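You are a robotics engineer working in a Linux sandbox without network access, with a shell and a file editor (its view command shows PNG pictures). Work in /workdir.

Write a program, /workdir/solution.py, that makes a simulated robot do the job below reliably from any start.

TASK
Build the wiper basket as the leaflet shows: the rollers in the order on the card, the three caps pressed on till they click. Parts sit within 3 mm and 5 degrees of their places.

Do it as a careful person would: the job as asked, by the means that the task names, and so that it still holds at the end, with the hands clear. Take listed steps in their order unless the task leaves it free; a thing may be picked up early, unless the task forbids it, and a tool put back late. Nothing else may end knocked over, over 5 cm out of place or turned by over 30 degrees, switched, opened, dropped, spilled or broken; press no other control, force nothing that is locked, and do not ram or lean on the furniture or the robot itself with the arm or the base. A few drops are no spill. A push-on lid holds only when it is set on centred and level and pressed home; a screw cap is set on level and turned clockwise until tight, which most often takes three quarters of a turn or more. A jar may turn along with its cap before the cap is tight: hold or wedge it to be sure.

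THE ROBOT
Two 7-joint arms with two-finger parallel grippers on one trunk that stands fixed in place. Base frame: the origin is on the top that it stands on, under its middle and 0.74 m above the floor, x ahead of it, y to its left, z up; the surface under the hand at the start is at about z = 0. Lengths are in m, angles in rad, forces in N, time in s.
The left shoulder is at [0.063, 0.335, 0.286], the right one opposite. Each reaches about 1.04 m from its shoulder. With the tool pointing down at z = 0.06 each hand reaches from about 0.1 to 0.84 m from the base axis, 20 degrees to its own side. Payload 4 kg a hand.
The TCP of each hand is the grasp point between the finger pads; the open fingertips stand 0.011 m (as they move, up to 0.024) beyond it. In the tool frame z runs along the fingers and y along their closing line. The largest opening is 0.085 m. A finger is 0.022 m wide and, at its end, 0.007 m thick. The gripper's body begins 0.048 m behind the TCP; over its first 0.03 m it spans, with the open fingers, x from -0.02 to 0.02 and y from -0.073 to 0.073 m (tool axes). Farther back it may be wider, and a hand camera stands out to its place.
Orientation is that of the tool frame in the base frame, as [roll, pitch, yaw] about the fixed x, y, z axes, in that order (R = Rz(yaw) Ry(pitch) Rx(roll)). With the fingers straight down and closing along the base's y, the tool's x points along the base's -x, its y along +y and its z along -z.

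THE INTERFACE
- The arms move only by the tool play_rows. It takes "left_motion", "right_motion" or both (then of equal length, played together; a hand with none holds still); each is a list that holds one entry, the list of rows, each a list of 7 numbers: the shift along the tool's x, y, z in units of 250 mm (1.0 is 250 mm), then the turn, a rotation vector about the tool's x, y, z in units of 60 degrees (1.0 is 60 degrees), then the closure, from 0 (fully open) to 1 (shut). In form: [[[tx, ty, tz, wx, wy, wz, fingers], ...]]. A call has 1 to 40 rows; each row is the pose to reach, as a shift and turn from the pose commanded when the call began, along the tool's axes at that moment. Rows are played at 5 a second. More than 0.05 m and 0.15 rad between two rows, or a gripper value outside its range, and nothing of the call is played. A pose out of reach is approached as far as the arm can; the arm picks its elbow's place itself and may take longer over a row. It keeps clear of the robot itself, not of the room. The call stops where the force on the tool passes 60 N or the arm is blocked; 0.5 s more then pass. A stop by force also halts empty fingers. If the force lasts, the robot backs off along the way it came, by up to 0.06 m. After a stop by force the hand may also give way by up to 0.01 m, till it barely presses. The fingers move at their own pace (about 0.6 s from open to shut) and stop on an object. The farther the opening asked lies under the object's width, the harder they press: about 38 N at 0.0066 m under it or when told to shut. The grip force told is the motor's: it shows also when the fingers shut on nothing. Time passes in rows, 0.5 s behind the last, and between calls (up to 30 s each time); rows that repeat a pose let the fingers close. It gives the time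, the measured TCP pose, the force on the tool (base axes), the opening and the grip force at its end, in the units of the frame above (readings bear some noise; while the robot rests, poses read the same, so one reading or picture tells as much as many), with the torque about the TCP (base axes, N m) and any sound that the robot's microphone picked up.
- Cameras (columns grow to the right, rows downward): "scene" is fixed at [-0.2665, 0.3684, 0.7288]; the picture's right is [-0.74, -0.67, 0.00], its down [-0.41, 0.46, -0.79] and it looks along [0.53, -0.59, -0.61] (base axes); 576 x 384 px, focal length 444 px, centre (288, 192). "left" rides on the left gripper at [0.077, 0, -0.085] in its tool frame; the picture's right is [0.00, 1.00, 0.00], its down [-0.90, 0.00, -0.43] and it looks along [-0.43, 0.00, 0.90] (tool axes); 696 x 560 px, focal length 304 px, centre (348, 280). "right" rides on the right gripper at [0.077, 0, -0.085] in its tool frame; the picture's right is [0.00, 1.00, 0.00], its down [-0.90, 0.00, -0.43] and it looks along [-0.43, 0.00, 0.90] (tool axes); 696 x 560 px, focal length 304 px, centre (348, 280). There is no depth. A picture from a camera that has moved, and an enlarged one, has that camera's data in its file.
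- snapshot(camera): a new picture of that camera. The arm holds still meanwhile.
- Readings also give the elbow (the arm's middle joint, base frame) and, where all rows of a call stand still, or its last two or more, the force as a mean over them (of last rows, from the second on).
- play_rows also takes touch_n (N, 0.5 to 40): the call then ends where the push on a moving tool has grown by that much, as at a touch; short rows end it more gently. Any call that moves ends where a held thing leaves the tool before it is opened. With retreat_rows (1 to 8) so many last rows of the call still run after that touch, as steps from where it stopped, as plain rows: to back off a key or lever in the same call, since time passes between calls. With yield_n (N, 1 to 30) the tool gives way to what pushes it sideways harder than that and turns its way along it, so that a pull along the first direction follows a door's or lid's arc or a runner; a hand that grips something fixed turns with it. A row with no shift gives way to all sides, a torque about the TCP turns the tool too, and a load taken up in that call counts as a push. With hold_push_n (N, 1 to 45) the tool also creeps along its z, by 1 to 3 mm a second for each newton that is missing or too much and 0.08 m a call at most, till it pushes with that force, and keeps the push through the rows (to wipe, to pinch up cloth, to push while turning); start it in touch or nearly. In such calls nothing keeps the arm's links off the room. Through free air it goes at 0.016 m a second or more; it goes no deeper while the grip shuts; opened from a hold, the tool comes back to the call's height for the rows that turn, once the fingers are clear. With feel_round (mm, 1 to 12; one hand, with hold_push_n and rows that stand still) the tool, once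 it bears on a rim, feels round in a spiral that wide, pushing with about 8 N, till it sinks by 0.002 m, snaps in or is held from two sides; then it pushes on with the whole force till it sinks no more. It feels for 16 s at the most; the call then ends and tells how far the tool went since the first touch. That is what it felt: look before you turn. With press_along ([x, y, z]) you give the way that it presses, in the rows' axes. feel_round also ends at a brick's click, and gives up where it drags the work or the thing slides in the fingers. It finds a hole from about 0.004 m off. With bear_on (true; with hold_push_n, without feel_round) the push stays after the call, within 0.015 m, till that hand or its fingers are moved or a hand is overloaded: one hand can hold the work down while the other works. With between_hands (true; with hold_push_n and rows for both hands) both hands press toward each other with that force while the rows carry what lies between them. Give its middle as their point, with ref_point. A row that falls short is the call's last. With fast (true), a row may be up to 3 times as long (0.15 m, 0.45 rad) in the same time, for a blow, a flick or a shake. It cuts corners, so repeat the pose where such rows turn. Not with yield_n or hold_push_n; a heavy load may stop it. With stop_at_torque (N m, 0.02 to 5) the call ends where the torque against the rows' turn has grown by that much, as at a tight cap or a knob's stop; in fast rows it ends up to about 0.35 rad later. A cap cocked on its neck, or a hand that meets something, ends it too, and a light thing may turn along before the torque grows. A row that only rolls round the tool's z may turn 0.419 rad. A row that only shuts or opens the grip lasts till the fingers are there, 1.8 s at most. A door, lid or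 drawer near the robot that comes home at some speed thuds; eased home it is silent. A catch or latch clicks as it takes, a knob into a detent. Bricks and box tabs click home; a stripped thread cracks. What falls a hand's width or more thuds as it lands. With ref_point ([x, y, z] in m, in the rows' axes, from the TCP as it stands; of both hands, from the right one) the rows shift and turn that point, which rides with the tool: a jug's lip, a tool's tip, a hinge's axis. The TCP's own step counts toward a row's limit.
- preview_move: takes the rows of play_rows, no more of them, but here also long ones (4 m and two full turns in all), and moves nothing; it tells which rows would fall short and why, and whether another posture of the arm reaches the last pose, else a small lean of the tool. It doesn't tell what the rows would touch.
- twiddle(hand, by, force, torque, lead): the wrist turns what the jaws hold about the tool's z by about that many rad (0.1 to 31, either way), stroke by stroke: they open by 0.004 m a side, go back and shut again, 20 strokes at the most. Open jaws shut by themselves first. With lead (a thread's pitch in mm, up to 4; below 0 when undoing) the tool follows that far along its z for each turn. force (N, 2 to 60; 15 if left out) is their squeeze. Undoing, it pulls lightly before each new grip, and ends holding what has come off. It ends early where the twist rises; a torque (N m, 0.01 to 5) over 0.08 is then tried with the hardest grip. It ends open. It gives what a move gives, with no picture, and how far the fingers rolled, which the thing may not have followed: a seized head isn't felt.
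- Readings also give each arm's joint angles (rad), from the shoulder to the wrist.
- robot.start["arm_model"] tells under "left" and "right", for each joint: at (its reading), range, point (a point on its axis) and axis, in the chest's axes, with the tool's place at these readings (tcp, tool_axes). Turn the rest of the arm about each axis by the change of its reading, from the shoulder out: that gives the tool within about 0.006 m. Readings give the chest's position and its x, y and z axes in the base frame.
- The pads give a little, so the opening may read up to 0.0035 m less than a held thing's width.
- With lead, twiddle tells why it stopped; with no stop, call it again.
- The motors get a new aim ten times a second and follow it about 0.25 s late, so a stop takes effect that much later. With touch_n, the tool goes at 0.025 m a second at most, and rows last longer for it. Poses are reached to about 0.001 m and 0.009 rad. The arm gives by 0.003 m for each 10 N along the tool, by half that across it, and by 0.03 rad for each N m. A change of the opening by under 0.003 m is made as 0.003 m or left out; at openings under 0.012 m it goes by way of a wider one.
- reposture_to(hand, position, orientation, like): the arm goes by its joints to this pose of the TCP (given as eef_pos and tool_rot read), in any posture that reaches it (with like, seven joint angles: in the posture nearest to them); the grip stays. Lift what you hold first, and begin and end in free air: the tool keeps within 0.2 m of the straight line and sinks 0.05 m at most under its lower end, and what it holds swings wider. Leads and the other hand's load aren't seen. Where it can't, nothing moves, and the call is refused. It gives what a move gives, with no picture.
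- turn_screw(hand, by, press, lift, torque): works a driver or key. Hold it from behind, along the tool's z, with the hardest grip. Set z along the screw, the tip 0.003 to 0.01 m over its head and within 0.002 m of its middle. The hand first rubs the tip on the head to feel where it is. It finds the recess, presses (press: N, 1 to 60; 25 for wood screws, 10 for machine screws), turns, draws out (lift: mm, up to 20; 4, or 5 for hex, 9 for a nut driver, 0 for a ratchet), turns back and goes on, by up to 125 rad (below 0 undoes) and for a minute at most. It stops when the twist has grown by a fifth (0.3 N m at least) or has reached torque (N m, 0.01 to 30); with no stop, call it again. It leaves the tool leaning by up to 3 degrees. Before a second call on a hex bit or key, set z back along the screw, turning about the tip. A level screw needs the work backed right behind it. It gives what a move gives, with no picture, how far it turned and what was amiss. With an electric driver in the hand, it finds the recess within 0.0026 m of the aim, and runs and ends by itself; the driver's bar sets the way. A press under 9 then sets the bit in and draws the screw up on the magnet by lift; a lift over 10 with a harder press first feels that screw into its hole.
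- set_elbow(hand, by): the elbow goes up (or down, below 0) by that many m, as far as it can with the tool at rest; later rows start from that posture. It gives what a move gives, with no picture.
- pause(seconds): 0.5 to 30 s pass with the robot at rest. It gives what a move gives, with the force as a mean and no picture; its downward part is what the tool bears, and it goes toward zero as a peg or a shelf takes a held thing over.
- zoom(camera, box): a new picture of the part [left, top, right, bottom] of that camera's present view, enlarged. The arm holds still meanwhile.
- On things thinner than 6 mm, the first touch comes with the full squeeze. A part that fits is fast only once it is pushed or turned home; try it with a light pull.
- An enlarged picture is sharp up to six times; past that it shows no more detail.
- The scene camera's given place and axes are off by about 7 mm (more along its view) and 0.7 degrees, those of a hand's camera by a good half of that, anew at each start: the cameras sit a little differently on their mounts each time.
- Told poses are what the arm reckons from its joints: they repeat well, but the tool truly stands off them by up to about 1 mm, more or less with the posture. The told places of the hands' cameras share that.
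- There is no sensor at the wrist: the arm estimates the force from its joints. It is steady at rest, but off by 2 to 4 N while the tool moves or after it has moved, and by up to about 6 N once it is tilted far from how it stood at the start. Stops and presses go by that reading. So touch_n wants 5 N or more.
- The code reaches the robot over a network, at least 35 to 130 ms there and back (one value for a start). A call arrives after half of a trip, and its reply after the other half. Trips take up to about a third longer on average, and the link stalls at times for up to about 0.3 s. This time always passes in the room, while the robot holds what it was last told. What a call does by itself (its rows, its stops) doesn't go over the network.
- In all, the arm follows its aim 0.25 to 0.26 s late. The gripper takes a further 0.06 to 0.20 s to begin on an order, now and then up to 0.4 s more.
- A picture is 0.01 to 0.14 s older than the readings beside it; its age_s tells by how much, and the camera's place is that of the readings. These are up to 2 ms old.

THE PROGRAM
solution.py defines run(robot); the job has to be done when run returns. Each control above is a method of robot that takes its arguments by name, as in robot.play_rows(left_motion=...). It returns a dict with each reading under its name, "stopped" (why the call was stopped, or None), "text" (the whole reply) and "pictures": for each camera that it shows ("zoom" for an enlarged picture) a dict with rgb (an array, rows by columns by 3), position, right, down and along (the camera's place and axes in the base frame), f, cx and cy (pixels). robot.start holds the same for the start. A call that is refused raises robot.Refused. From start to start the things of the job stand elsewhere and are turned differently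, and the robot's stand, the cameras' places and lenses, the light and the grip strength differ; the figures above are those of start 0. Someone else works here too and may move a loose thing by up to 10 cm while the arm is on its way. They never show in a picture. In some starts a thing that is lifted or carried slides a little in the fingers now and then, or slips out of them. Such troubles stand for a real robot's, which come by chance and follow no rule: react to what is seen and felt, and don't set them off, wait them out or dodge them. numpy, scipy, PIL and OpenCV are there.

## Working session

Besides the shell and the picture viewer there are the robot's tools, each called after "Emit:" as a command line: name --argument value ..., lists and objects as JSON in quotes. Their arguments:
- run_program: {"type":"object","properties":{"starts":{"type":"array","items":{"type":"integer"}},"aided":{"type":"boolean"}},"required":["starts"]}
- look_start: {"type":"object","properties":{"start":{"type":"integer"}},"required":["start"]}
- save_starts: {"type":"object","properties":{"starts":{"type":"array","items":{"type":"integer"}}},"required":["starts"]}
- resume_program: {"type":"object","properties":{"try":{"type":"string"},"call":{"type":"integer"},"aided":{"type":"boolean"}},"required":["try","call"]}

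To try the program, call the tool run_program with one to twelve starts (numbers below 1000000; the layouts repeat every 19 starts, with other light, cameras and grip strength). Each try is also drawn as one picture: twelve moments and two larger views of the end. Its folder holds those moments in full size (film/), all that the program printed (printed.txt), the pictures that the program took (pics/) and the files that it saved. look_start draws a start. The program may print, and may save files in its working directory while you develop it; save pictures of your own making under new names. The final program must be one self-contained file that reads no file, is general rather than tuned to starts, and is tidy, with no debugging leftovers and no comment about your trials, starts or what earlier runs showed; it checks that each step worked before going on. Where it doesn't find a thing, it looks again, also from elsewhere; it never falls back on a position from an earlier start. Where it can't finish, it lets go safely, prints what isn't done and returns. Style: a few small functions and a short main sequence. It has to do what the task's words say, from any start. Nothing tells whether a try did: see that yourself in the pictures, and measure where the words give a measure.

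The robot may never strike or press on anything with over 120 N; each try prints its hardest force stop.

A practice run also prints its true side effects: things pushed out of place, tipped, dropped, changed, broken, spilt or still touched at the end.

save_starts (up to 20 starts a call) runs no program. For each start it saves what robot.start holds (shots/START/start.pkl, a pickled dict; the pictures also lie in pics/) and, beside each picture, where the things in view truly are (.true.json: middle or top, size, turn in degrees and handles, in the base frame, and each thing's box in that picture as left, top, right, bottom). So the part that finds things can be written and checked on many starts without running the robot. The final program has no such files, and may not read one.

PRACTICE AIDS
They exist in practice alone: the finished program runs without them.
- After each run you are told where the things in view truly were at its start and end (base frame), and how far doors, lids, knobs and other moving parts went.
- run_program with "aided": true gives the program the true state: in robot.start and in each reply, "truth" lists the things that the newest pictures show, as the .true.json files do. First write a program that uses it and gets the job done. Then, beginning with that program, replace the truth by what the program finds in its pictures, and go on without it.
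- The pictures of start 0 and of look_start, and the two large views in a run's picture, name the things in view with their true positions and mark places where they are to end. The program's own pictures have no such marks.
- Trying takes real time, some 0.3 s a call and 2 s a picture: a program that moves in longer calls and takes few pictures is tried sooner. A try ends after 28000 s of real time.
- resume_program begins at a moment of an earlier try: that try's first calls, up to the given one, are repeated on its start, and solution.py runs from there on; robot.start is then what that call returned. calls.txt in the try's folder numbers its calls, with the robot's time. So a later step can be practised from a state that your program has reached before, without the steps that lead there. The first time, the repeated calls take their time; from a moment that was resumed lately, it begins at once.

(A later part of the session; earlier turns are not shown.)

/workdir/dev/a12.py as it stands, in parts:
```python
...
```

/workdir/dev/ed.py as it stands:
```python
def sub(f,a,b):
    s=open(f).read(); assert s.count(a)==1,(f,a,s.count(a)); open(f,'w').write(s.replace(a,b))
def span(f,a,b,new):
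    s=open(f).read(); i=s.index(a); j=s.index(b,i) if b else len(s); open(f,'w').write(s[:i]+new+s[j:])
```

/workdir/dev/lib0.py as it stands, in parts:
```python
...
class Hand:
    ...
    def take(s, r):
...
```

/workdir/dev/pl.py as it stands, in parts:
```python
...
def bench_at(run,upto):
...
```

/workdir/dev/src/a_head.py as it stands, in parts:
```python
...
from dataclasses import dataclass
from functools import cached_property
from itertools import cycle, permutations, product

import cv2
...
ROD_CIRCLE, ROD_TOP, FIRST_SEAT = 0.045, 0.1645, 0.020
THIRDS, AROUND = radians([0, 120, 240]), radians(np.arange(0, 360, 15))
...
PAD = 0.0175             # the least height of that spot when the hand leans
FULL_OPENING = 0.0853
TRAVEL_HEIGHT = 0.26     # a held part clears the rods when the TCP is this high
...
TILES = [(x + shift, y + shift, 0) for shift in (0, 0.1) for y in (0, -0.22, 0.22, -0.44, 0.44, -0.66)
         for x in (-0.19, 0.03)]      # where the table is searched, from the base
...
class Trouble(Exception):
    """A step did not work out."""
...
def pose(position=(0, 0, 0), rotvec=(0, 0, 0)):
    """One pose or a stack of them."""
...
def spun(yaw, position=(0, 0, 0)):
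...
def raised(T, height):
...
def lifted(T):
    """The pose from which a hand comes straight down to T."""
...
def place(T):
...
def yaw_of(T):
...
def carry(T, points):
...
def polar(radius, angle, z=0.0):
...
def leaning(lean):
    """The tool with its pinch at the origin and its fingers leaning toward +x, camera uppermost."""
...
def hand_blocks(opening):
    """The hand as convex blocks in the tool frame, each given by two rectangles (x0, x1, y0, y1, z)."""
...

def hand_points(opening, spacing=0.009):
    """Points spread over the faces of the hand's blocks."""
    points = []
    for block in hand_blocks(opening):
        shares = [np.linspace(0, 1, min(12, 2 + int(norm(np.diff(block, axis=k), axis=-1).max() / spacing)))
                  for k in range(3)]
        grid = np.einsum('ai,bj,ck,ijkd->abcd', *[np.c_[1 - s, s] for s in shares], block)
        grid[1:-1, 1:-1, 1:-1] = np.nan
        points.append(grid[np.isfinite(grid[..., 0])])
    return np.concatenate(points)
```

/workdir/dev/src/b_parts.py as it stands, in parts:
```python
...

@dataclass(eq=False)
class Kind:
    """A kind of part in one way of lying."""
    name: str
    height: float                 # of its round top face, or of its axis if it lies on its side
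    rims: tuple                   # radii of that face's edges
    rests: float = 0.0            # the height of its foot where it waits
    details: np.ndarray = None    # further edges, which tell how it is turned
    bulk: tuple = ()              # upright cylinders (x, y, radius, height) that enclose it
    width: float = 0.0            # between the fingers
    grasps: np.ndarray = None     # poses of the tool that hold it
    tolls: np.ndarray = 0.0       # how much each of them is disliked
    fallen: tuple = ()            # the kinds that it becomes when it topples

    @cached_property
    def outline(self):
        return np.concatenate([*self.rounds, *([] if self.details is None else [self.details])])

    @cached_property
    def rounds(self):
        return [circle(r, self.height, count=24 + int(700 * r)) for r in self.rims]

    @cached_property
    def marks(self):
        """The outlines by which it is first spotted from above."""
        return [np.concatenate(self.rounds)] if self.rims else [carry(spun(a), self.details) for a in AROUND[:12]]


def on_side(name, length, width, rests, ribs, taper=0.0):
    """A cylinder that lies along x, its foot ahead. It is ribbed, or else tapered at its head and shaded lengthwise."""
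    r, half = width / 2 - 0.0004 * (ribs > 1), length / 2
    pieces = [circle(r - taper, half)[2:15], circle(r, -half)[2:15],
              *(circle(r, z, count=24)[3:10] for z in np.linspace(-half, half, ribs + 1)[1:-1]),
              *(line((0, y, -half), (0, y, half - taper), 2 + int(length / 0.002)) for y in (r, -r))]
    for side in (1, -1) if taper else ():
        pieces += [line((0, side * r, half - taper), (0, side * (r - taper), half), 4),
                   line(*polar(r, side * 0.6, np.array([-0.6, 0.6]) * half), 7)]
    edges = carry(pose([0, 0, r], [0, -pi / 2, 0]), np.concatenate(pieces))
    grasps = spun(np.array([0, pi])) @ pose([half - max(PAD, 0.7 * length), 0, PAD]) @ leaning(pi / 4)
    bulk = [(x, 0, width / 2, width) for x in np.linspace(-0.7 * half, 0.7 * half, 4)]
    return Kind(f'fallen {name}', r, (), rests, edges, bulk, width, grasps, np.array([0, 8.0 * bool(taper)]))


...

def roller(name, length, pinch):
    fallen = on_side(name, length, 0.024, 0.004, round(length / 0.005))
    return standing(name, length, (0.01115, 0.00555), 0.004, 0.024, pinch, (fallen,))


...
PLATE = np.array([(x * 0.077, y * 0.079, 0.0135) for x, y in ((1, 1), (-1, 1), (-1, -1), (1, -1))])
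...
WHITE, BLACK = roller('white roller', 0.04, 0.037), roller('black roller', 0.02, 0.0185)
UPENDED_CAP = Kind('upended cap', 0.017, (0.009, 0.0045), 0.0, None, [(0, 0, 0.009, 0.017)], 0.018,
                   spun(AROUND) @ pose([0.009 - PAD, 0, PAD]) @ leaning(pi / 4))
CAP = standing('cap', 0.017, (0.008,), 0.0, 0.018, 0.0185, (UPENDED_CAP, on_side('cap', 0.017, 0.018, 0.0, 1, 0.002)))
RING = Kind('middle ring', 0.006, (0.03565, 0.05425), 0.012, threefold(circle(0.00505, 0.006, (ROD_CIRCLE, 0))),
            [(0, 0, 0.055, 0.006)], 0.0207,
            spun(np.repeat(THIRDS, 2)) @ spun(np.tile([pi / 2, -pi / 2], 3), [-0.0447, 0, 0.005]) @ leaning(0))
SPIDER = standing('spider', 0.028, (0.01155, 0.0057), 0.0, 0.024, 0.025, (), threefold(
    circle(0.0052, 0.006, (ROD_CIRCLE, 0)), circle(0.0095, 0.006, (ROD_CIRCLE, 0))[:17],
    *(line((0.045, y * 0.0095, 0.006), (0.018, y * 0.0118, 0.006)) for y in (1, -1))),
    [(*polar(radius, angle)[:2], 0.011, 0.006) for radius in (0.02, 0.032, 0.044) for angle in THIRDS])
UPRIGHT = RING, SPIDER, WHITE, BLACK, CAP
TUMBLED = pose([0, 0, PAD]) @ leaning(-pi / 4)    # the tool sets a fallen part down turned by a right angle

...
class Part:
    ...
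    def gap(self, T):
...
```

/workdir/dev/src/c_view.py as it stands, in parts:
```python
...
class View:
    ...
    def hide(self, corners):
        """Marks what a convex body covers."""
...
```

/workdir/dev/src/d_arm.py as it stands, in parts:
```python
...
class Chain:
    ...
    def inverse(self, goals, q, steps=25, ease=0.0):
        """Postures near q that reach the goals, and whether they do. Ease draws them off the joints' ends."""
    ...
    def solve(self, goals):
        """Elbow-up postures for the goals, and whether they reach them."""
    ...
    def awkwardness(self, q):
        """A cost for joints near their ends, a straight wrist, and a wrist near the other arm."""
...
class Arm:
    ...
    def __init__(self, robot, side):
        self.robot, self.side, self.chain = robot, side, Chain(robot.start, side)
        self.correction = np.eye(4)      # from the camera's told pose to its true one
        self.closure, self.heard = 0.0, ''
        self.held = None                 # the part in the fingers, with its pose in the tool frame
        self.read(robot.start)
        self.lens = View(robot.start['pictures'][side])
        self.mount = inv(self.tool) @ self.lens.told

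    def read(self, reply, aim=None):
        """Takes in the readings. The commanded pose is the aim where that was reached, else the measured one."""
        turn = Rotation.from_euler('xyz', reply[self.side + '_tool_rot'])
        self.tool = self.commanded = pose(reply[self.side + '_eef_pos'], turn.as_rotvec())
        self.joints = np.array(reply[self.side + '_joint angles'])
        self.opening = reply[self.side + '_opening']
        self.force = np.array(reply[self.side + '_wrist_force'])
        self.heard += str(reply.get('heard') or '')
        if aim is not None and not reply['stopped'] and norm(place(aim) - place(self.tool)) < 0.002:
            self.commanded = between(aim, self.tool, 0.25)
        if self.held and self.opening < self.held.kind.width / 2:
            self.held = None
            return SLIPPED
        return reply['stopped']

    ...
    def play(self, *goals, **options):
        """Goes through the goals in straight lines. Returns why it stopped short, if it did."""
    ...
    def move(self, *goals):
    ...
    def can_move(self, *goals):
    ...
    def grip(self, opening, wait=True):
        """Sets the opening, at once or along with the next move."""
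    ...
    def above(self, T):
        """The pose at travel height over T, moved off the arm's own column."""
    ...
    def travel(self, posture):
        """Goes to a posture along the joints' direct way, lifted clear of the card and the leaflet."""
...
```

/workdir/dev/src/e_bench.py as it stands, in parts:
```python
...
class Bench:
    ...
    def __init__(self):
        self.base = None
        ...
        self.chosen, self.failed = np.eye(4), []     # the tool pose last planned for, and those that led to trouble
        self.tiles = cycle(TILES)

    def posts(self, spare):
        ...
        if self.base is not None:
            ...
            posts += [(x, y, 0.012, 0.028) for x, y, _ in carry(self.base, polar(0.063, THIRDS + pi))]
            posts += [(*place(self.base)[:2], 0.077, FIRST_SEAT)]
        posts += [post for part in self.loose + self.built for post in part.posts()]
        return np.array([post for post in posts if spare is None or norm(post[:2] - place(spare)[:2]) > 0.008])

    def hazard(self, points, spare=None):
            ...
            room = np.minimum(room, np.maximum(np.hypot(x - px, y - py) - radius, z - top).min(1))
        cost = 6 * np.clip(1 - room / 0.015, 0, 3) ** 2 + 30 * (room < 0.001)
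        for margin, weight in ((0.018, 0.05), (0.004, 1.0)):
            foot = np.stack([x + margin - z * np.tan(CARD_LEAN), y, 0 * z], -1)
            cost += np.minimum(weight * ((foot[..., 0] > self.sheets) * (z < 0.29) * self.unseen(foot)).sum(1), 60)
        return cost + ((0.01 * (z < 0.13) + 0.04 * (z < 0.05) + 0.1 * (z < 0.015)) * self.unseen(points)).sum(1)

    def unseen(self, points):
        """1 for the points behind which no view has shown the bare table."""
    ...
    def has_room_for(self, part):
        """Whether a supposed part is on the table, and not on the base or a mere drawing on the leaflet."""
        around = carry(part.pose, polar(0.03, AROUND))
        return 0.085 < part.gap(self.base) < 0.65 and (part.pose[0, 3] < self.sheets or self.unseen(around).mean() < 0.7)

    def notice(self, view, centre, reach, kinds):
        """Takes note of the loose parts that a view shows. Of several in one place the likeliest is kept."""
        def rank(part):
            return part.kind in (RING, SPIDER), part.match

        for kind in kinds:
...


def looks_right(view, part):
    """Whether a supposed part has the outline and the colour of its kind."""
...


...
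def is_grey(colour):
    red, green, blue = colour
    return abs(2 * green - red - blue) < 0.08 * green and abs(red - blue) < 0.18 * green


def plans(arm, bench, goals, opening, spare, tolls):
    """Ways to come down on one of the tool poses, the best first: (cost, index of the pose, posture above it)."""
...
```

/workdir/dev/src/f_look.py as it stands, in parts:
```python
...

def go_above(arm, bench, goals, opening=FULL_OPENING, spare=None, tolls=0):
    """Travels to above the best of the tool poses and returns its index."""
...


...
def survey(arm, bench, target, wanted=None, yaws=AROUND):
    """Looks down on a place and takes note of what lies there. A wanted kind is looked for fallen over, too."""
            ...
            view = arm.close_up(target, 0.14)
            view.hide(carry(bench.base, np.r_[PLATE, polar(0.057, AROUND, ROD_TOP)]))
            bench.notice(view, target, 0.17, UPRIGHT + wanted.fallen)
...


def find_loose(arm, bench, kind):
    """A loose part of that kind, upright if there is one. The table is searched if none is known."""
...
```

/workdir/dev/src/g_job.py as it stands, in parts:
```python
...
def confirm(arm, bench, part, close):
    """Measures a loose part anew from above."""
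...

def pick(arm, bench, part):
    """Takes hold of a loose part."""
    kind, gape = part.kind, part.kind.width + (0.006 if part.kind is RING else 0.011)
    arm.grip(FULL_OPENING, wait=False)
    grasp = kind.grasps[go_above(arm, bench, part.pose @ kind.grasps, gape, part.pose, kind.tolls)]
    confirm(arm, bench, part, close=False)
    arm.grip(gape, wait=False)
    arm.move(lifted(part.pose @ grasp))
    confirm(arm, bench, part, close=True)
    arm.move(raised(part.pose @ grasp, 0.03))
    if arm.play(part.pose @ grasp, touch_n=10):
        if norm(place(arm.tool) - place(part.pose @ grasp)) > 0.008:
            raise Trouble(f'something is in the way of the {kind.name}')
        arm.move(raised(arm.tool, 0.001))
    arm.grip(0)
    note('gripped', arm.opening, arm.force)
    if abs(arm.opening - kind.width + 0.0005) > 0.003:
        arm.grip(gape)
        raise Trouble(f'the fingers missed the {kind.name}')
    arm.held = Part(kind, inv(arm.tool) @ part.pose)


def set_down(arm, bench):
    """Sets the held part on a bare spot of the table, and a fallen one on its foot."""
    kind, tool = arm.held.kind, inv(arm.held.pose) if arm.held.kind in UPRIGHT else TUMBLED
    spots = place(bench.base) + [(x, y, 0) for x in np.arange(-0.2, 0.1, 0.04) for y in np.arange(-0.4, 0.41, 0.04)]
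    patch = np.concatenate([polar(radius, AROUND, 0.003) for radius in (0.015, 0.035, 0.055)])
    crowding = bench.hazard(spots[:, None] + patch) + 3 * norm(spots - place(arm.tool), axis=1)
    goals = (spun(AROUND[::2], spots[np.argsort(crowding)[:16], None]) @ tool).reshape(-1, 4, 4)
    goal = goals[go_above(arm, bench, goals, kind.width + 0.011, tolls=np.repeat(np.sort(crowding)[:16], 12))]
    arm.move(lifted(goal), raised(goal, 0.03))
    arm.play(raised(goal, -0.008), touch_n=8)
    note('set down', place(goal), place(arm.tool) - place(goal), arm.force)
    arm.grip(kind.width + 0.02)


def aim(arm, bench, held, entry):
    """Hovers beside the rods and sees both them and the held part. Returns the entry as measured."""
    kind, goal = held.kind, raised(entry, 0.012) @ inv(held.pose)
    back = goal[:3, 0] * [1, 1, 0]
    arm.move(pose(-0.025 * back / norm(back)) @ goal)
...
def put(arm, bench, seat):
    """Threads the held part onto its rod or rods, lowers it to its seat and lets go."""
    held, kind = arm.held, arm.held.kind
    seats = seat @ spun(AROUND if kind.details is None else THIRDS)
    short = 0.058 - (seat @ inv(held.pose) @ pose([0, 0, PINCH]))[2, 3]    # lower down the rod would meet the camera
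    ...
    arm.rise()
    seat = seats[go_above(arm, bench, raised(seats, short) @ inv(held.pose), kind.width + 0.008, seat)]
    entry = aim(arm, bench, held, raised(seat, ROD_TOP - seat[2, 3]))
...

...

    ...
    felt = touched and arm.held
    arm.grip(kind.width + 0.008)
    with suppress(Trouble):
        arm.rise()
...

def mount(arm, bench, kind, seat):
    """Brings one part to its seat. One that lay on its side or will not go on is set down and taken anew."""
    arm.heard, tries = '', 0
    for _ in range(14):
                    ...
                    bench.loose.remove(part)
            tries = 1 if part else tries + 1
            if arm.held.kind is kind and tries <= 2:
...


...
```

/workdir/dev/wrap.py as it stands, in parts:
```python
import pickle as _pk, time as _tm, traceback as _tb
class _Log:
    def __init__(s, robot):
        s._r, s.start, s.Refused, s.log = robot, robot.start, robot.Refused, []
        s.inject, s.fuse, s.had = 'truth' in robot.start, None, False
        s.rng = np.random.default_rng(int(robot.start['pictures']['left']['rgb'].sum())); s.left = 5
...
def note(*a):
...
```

View /workdir/v/m.png

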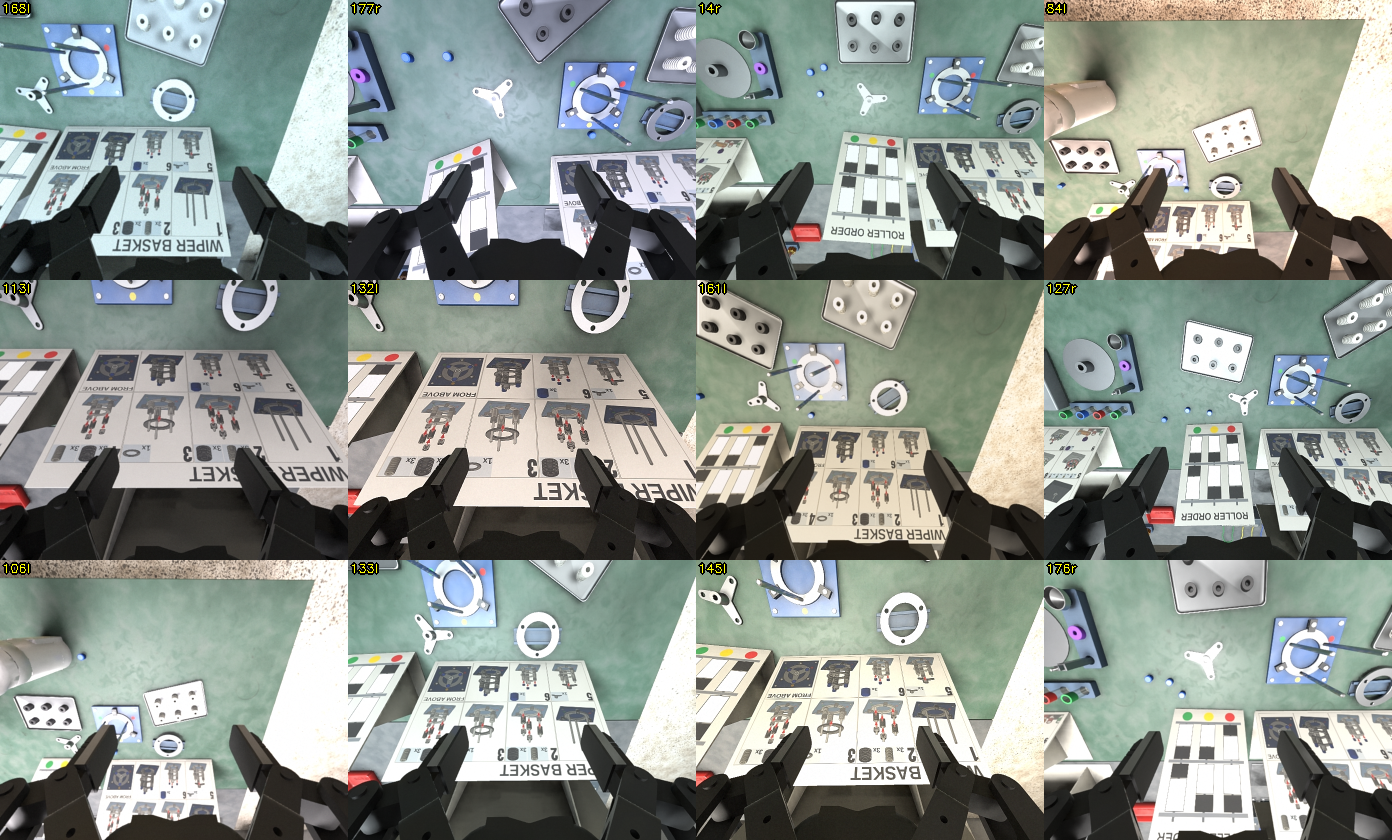

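```bash
cd /workdir/dev; cp -r src src_011; cat > e5.py <<'E'
from ed import *
A,B,E_,F,G='src/a_head.py','src/b_parts.py','src/e_bench.py','src/f_look.py','src/g_job.py'
sub(A,"from functools import cached_property\nfrom itertools import cycle, permutations, product\n","from functools import cache, cached_property\nfrom itertools import permutations, product\nfrom typing import NamedTuple\n")
span(A,"def hand_points",None,'''@cache
def hand_points(opening):
    """Points spread over the faces of the hand's blocks, equally many for any opening."""
    points = []
    for block, usual in zip(hand_blocks(opening), hand_blocks(0.035)):
        shares = [np.linspace(0, 1, min(12, 2 + int(norm(np.diff(usual, axis=k), axis=-1).max() / 0.009)))
                  for k in range(3)]
        grid = np.einsum('ai,bj,ck,ijkd->abcd', *[np.c_[1 - s, s] for s in shares], block)
        grid[1:-1, 1:-1, 1:-1] = np.nan
        points.append(grid[np.isfinite(grid[..., 0])])
    return np.concatenate(points)

''')
sub(B,'''@dataclass(eq=False)
class Kind:''','''class Grasp(NamedTuple):
    pose: np.ndarray              # of the tool, in the part's frame
    width: float                  # between the fingers
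    toll: float = 0.0             # how much it is disliked
    tumbles: bool = False         # whether it serves to turn a fallen part by a right angle


@dataclass(eq=False)
class Kind:''')
span(B,"    width: float = 0.0 ","    fallen: tuple","    grasps: tuple = ()\n")
span(B,"    grasps = spun(np.array([0, pi]))","def roller",'''    slanted = pose([half - max(PAD, 0.7 * length), 0, PAD]) @ leaning(pi / 4)
    grasps = [Grasp(spun(yaw) @ slanted, width, tumbles=True) for yaw in (0, pi)[:1 if taper else 2]]
    for lean, turns in product(radians([0, 22]), range(4)):
        pinch = 0.002 + 0.0114 * np.cos(lean) + 0.011 * np.sin(lean)
        grasps.append(Grasp(spun(turns * pi / 2, [0, 0, pinch]) @ leaning(lean), (width, length)[turns % 2], 7))
    bulk = [(x, 0, width / 2, width) for x in np.linspace(-0.7 * half, 0.7 * half, 4)]
    return Kind(f'fallen {name}', r, (), rests, edges, bulk, grasps)


def standing(name, height, rims, rests, width, pinch, fallen, details=None, arms=()):
    """A part that is held by a round body, best with the camera straight above it."""
    grasps = [Grasp(spun(yaw, [0, 0, pinch]) @ leaning(lean), width, toll)
              for lean, toll in ((LEAN, 0), (radians(31), 4)) for yaw in AROUND]
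    return Kind(name, height, rims, rests, details, [(0, 0, width / 2, height), *arms], grasps, fallen)


''')
span(B,"UPENDED_CAP = Kind","CAP = standing",'''UPENDED_CAP = Kind('upended cap', 0.017, (0.009, 0.0045), 0.0, None, [(0, 0, 0.009, 0.017)], [
    Grasp(spun(yaw) @ pose([0.009 - PAD, 0, PAD]) @ leaning(pi / 4), 0.018, tumbles=True) for yaw in AROUND])
''')
span(B,"            [(0, 0, 0.055, 0.006)], 0.0207,","SPIDER = ",'''            [(0, 0, 0.055, 0.006)], [Grasp(spun(third) @ spun(yaw, [-0.0447, 0, 0.005]) @ leaning(0), 0.0207)
                                     for third in THIRDS for yaw in (pi / 2, -pi / 2)])
''')
sub(B,"TUMBLED = pose([0, 0, PAD]) @ leaning(-pi / 4)    # the tool sets a fallen part down turned by a right angle",
"SLANTED, TUMBLED = (pose([0, 0, PAD]) @ leaning(lean) for lean in (pi / 4, -pi / 4))    # a right angle apart")
sub('src/d_arm.py',"        if self.held and self.opening < self.held.kind.width / 2:","        if self.held and self.opening < 0.008:")
sub('src/d_arm.py',"        self.held = None                 # the part in the fingers, with its pose in the tool frame\n",
"        self.held = None                 # the part in the fingers, with its pose in the tool frame\n        self.grasp = None                # how that part was taken\n")

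sub(E_,"        self.tiles = cycle(TILES)\n","        self.refuted = []                # the supposed parts that could not be picked up\n")
sub(E_,"            posts += [(*place(self.base)[:2], 0.077, FIRST_SEAT)]\n","            posts += [(*place(self.base)[:2], 0.077, FIRST_SEAT)]\n            posts += [(x, y, 0.028, 0.016) for x, y, _ in carry(self.base, 0.055 * np.sign(PLATE))]\n")
sub(E_,'''+ 30 * (room < 0.001)
        for margin, weight in ((0.018, 0.05), (0.004, 1.0)):''','''+ 30 * (room < 0.001) + 100 * (room < -0.005)
        for margin, weight, most in ((0.018, 0.05, 60), (0.004, 2.0, 200)):''')
sub(E_,"(z < 0.29) * self.unseen(foot)).sum(1), 60)","(z < 0.29) * self.unseen(foot)).sum(1), most)")
span(E_,"        around = carry(part.pose, polar(0.03","    def notice",'''        off_base = abs(place(inv(self.base) @ part.pose)[:2]).max() > 0.083 and part.gap(self.base) < 0.58
        around = carry(part.pose, polar(0.03, AROUND))
        return off_base and (part.pose[0, 3] < self.sheets or self.unseen(around).mean() < 0.7)

    def doubts(self, part):
        """How often such a part could not be picked up in that place."""
        return sum(old.kind is part.kind and old.gap(part.pose) < 0.008 for old in self.refuted)

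''')
sub(E_,"            return part.kind in (RING, SPIDER), part.match\n","            return part.kind in (RING, SPIDER), part.match - 0.15 * self.doubts(part)\n")
sub(E_,"    return abs(2 * green - red - blue) < 0.08 * green and abs(red - blue) < 0.18 * green","    return -0.3 < (2 * green - red - blue) / green < 0.1 and abs(red - blue) < 0.3 * green")
span(E_,"def plans",None,'''def assess(arm, bench, goals, openings, spare=None):
    """For each tool pose the cost of coming down on it (infinite if out of reach), and the posture above it."""
    tops, lows = arm.above(goals), lifted(goals)
    points = np.array([hand_points(opening) for opening in np.ravel(openings)])
    path = [(tops + lows) / 2, lows, goals]
    postures, works = arm.chain.solve(tops)
    q, strain = postures, arm.chain.awkwardness(postures)
    for stage in path:
        q, reached = arm.chain.inverse(stage, q, 10)
        works, strain = works & reached, np.maximum(strain, arm.chain.awkwardness(q))
    hazard = np.max([bench.hazard(carry(stage, points), spare) for stage in path[::2]], 0)
    repeats = sum(norm((goals - failed) * [1, 1, 1, 15], axis=(1, 2)) < 0.6 for failed in bench.failed)
    return np.where(works, strain + hazard + 4 * repeats + 0.5 * abs(postures - arm.joints).max(1), np.inf), postures

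''')
span(F,"def go_above","def look",'''def go_above(arm, bench, goals, openings=FULL_OPENING, spare=None, tolls=0):
    """Travels to above the best of the tool poses and returns its index."""
    costs, postures = assess(arm, bench, goals, openings, spare)
    for index in np.argsort(costs + tolls)[:4]:
        note('plan', costs[index], index, (costs + tolls)[index])
        aloft = goals[index][2, 3] > TRAVEL_HEIGHT - 0.001
        if costs[index] > (20 if aloft else 100):
            continue
        bench.chosen = goals[index]
        arm.travel(postures[index])
        if aloft or arm.can_move(lifted(goals[index]), goals[index]):
            return index
    raise Trouble('out of reach')


''')
sub(F,"view.hide(carry(bench.base, np.r_[PLATE, polar(0.057, AROUND, ROD_TOP)]))","view.hide(carry(bench.base, polar(0.057, AROUND, np.array([[FIRST_SEAT], [ROD_TOP]]))))")
span(F,"def find_loose",None,'''def candidates(arm, bench, kind):
    """Loose parts of that kind, the likeliest first. The table is searched while no likely one is known."""
    def likeliest(most_doubts):
        known = [part for part in bench.loose if part.kind in (kind, *kind.fallen) and bench.doubts(part) < most_doubts]
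        return min(known, key=lambda part: (bench.doubts(part), part.kind is not kind, part.gap(bench.base)), default=None)

    for tile in TILES:
        while part := likeliest(3):
            yield part
        survey(arm, bench, place(bench.base) + tile, kind)
    while part := likeliest(6):
        yield part
    raise Trouble(f'no further {kind.name} is to be found')

''')
span(G,"def pick","def aim",'''def pick(arm, bench, part):
    """Takes hold of a loose part."""
    kind = part.kind
    tools, widths, tolls, _ = map(np.array, zip(*kind.grasps))
    gapes = widths + (0.006 if kind is RING else 0.011)
    arm.grip(FULL_OPENING, wait=False)
    index = go_above(arm, bench, part.pose @ tools, gapes, part.pose, tolls)
    confirm(arm, bench, part, close=False)
    arm.grip(gapes[index], wait=False)
    arm.move(lifted(part.pose @ tools[index]))
    confirm(arm, bench, part, close=True)
    goal = part.pose @ tools[index]
    if arm.play(raised(goal, 0.05), goal, touch_n=10):
        if norm(place(arm.tool) - place(goal)) > 0.008:
            raise Trouble(f'something is in the way of the {kind.name}')
        arm.move(raised(arm.tool, 0.001))
    arm.grip(0)
    note('gripped', arm.opening, arm.force)
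    if abs(arm.opening - widths[index] + 0.0005) > 0.003:
        arm.grip(gapes[index])
        raise Trouble(f'the fingers missed the {kind.name}')
    arm.held, arm.grasp = Part(kind, inv(arm.tool) @ part.pose), kind.grasps[index]


def set_down(arm, bench):
    """Sets the held part on a bare spot where it is easy to take again, tumbled if the grasp serves for that."""
    tool, gape = TUMBLED if arm.grasp.tumbles else inv(arm.held.pose), arm.grasp.width + 0.016
    spots = place(bench.base) + [(x, y, 0) for x in np.arange(-0.2, 0.1, 0.04) for y in np.arange(-0.4, 0.41, 0.04)]
    patch = np.concatenate([polar(radius, AROUND, 0.003) for radius in (0.015, 0.035, 0.055)])
    crowding = bench.hazard(spots[:, None] + patch) + 3 * norm(spots - place(arm.tool), axis=1)
    seats = spun(AROUND[::2], spots[np.argsort(crowding)[:20], None]).reshape(-1, 4, 4)
    tolls = np.repeat(np.sort(crowding)[:20], 12) + assess(arm, bench, seats @ SLANTED, 0.035)[0].clip(0, 30)
    goal = seats[go_above(arm, bench, seats @ tool, gape, tolls=tolls)] @ tool
    arm.move(lifted(goal))
    arm.play(raised(goal, -0.008), touch_n=8)
    note('set down', arm.grasp.tumbles, place(goal), place(arm.tool) - place(goal), arm.force)
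    arm.grip(gape)


''')
sub(G,"    held, kind = arm.held, arm.held.kind\n","    held, kind, gape = arm.held, arm.held.kind, arm.grasp.width + 0.008\n")
sub(G,"inv(held.pose), kind.width + 0.008, seat)]","inv(held.pose), gape, seat)]")
sub(G,"    arm.grip(kind.width + 0.008)\n","    arm.grip(gape)\n")
span(G,"    arm.heard, tries = '', 0","            tries = 1 if part",'''    arm.heard, tries, parts = '', 0, candidates(arm, bench, kind)
    for _ in range(24):
        part = None if arm.held else next(parts)
        try:
            if part:
                bench.refuted.append(part)
                try:
                    pick(arm, bench, part)
                finally:
                    bench.loose.remove(part)
                bench.refuted.pop()
''')
sub('wrap.py',"'truth' in robot.start, None","INJECT, None")
sub('wrap.py',"class _Log:","INJECT = False\nclass _Log:")
E
python3 e5.py; ./build.sh; sed -n '/^def mount/,/^def press/p' src/g_job.py; cat util.py | head -30
```

```text
1068 ../solution.py
def mount(arm, bench, kind, seat):
    """Brings one part to its seat. One that lay on its side or will not go on is set down and taken anew."""
    arm.heard, tries, parts = '', 0, candidates(arm, bench, kind)
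    for _ in range(24):
        part = None if arm.held else next(parts)
        try:
            if part:
                bench.refuted.append(part)
                try:
                    pick(arm, bench, part)
                finally:
                    bench.loose.remove(part)
                bench.refuted.pop()
            tries = 1 if part else tries + 1
            if arm.held.kind is kind and tries <= 2:
                return put(arm, bench, seat)
            set_down(arm, bench)
        except Trouble as trouble:
            note('TROUBLE', str(trouble)[:100])
            if str(trouble) != SLIPPED:
                bench.failed.append(bench.chosen)
        if not arm.held:
            spot = place(arm.tool @ pose([0, 0, PINCH])) * [1, 1, 0]
            with suppress(Trouble):
                arm.rise()
                arm.grip(FULL_OPENING, wait=False)
                survey(arm, bench, spot, kind)
    raise Trouble(f'the next {kind.name} could not be put in place')


def press(arm, bench, seat):
import pickle, glob, cv2, numpy as np
from mont import mont
def load(path):
    log = pickle.load(open(path + '/log.pkl', 'rb'))
    for name, kw, r, t in log:
        if isinstance(r, dict) and r.get('pictures'):
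            for p in r['pictures'].values():
                p['rgb'] = cv2.imdecode(np.frombuffer(p['rgb'], np.uint8), cv2.IMREAD_COLOR)
    return log
import json
def pic(path):
    p = json.load(open(path + '.json')); p['rgb'] = cv2.imread(path + '.png')[..., ::-1].copy(); return p
def lib(*names):
    return ''.join(open(f).read() for f in sorted(glob.glob('/workdir/dev/src/*.py')) if not names or f.split('/')[-1][0] in names)
def truth(layout):
    out = []
    for f in glob.glob(f'/workdir/shots/{layout}/pics/*.true.json'):
        for t in json.load(open(f))['things']:
            if not any(t['name'] == o['name'] and t['centre'] == o['centre'] for o in out): out.append(t)
    return out
def scatter(sets, title, w=420, h=340):
    im = np.full((h, w, 3), 255, np.uint8); P = np.concatenate([np.c_[x, y] for x, y, c in sets]); lo, hi = P.min(0), P.max(0)
    for t in np.linspace(0, 1, 6):
        v = lo + t * (hi - lo); x, y = int(45 + t * (w - 60)), int(h - 25 - t * (h - 50))
        cv2.line(im, (x, 25), (x, h - 25), (225,) * 3); cv2.line(im, (45, y), (w - 15, y), (225,) * 3)
        cv2.putText(im, '%.3g' % v[0], (x - 14, h - 8), 0, .38, (0, 0, 0)); cv2.putText(im, '%.3g' % v[1], (2, y + 4), 0, .38, (0, 0, 0))
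    for x, y, c in sets:
        for p in (np.c_[x, y] - lo) / (hi - lo): cv2.circle(im, (int(45 + p[0] * (w - 60)), int(h - 25 - p[1] * (h - 50))), 2, c, -1)
    cv2.putText(im, title, (50, 15), 0, .5, (0, 0, 0)); return im
```

```bash
cd /workdir/dev; cat > e6.py <<'E'
from ed import *
G='src/g_job.py'
span(G,"def mount","            tries = 1 if part",'''def take(arm, bench, part):
    """Picks a part up, and keeps the books of the loose ones."""
    try:
        pick(arm, bench, part)
    except Trouble:
        bench.refuted.append(part)
        raise
    finally:
        bench.loose.remove(part)


def mount(arm, bench, kind, seat):
    """Brings one part to its seat. One that lay on its side or will not go on is set down and taken anew."""
    arm.heard, tries, parts = '', 0, candidates(arm, bench, kind)
    for _ in range(24):
        part = None if arm.held else next(parts)
        try:
            if part:
                take(arm, bench, part)
''')
sub('src/e_bench.py',"old.gap(part.pose) < 0.008","old.gap(part.pose) < 0.012")
E
python3 e6.py; ./build.sh
sed -i 's/^ok=lambda d: .*/ok=lambda d: K[d["kind"]] is standing_kind(V(d),Part(K[d["kind"]],pose(d["pos"]),d["match"]))/' ds4.py; python3 ds4.py; python3 oe2.py | head -16
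```

```text
1074 ../solution.py
[(('b', 'h', 'false', True), 6), (('b', 'h', 'other:w', True), 4), (('b', 'h', 'true', True), 263), (('b', 's', 'false', True), 9), (('b', 's', 'other:s', True), 4), (('b', 's', 'other:w', True), 2), (('b', 's', 'true', False), 1), (('b', 's', 'true', True), 210), (('c', 'h', 'false', True), 18), (('c', 'h', 'other:c', True), 2), (('c', 'h', 'true', True), 24), (('c', 's', 'false', True), 75), (('c', 's', 'true', False), 4), (('c', 's', 'true', True), 111), (('w', 'h', 'false', True), 4), (('w', 'h', 'other:s', True), 30), (('w', 'h', 'true', False), 10), (('w', 'h', 'true', True), 363), (('w', 's', 'false', True), 13), (('w', 's', 'other:s', True), 53), (('w', 's', 'true', False), 9), (('w', 's', 'true', True), 154)]
49
040_left
  m 0.74 [22. 15. 13.] [201. 176. 166.] [255. 255. 250.] True
  m 0.73 [23. 17. 16.] [172. 150. 142.] [256. 256. 255.] True
  m 0.73 [21. 15. 14.] [175. 153. 144.] [256. 255. 255.] True
  m 0.72 [22. 16. 17.] [158. 139. 131.] [256. 255. 255.] True
  m 0.71 [33. 25. 21.] [191. 167. 158.] [255. 254. 241.] True
  m 0.70 [26. 17. 14.] [227. 200. 188.] [255. 253. 238.] True
068_zoom
  m 0.74 [27. 21. 20.] [171. 149. 140.] [256. 250. 234.] True
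  m 0.73 [29. 24. 22.] [183. 159. 150.] [246. 218. 205.] True
  m 0.72 [26. 21. 19.] [143. 124. 117.] [255. 236. 222.] True
  m 0.71 [27. 22. 20.] [140. 122. 114.] [256. 248. 233.] True
  m 0.72 [38. 31. 29.] [181. 157. 147.] [225. 199. 187.] True
  m 0.69 [30. 25. 23.] [136. 118. 110.] [228. 202. 190.] True
198
hand lum [ 17.12  23.19  36.6  106.89 187.52] [(18, 'l'), (105, 'l'), (176, 'l')] [(125, 'l'), (109, 'r'), (176, 'r')]
```

View /workdir/v/m.png

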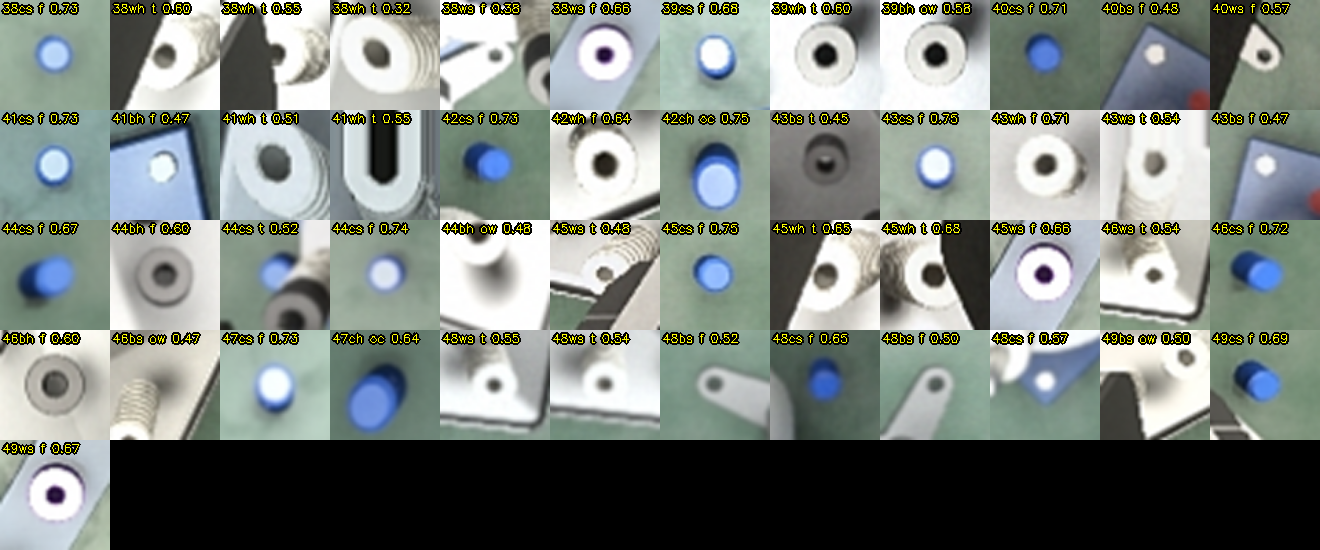

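```bash
cd /workdir/dev; cat > pl2.py <<'E'
from pl import *
import tv
log,b,arm=bench_at('../runs/009_start63',308)
b.built=[Part(WHITE,raised(b.base@pose(polar(ROD_CIRCLE,a)),.106)) for a in THIRDS]+[Part(RING,raised(b.base,.08)),Part(SPIDER,raised(b.base,.146))]
print(place(b.base),np.degrees(yaw_of(b.base)),b.sheets,arm.side)
def best(kind,T):
    tools,w,tolls,tum=map(np.array,zip(*kind.grasps)); c=assess(arm,b,T@tools,w+.011,T)[0]; k=np.argmin(c+tolls); return c[k],k,tum[k]
t=time.time(); print(best(CAP,pose([.4568,.2424,0])),time.time()-t)
rng=np.random.default_rng(0)
from collections import Counter
for kind in (WHITE.fallen[0],BLACK.fallen[0],CAP.fallen[1],UPENDED_CAP):
    R=[]
    for _ in range(60):
        a=rng.uniform(0,2*pi); d=polar(1,a); d=d/abs(d[:2]).max()*(.079+rng.uniform(.013,.08))
        T=spun(rng.uniform(0,2*pi),place(b.base@pose(d))*[1,1,0]+[0,0,kind.rests])
        if T[0,3]>b.sheets-.015: continue
        c,k,tum=best(kind,T); R.append('fail' if c>100 else 'risky' if c>30 else 'tumble' if tum else 'shift')
    print(kind.name,Counter(R))
class Stop(Exception): pass
def ga(arm,bench,goals,o,spare=None,tolls=0):
    c=assess(arm,bench,goals,o)[0]; k=np.argmin(c+tolls); print(place(goals[k]),c[k],tolls[k]); raise Stop
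set_down.__globals__['go_above']=ga
kind=CAP.fallen[1]
for g in (kind.grasps[0],kind.grasps[2]):
    arm.grasp=g; arm.held=Part(kind,inv(g.pose)); t=time.time()
    try: set_down(arm,b)
    except Stop: print(time.time()-t)
E
python3 pl2.py
```

```text
[0.361 0.23  0.   ] -0.1432394487827058 0.502 left
(np.float64(11.605805717245905), np.int64(37), np.False_) 0.434417724609375
fallen white roller Counter({'shift': 24, 'tumble': 19, 'risky': 4})
fallen black roller Counter({'tumble': 27, 'shift': 18, 'risky': 6, 'fail': 3})
fallen cap Counter({'shift': 32, 'tumble': 9, 'risky': 6, 'fail': 5})
upended cap Counter({'tumble': 50, 'risky': 3, 'fail': 1})
[0.405 0.077 0.026] 1.5256588972884575 1.3514008346756117
3.70965313911438
[0.441 0.07  0.025] 0.48619961404763146 1.783041233310091
3.760580539703369
```

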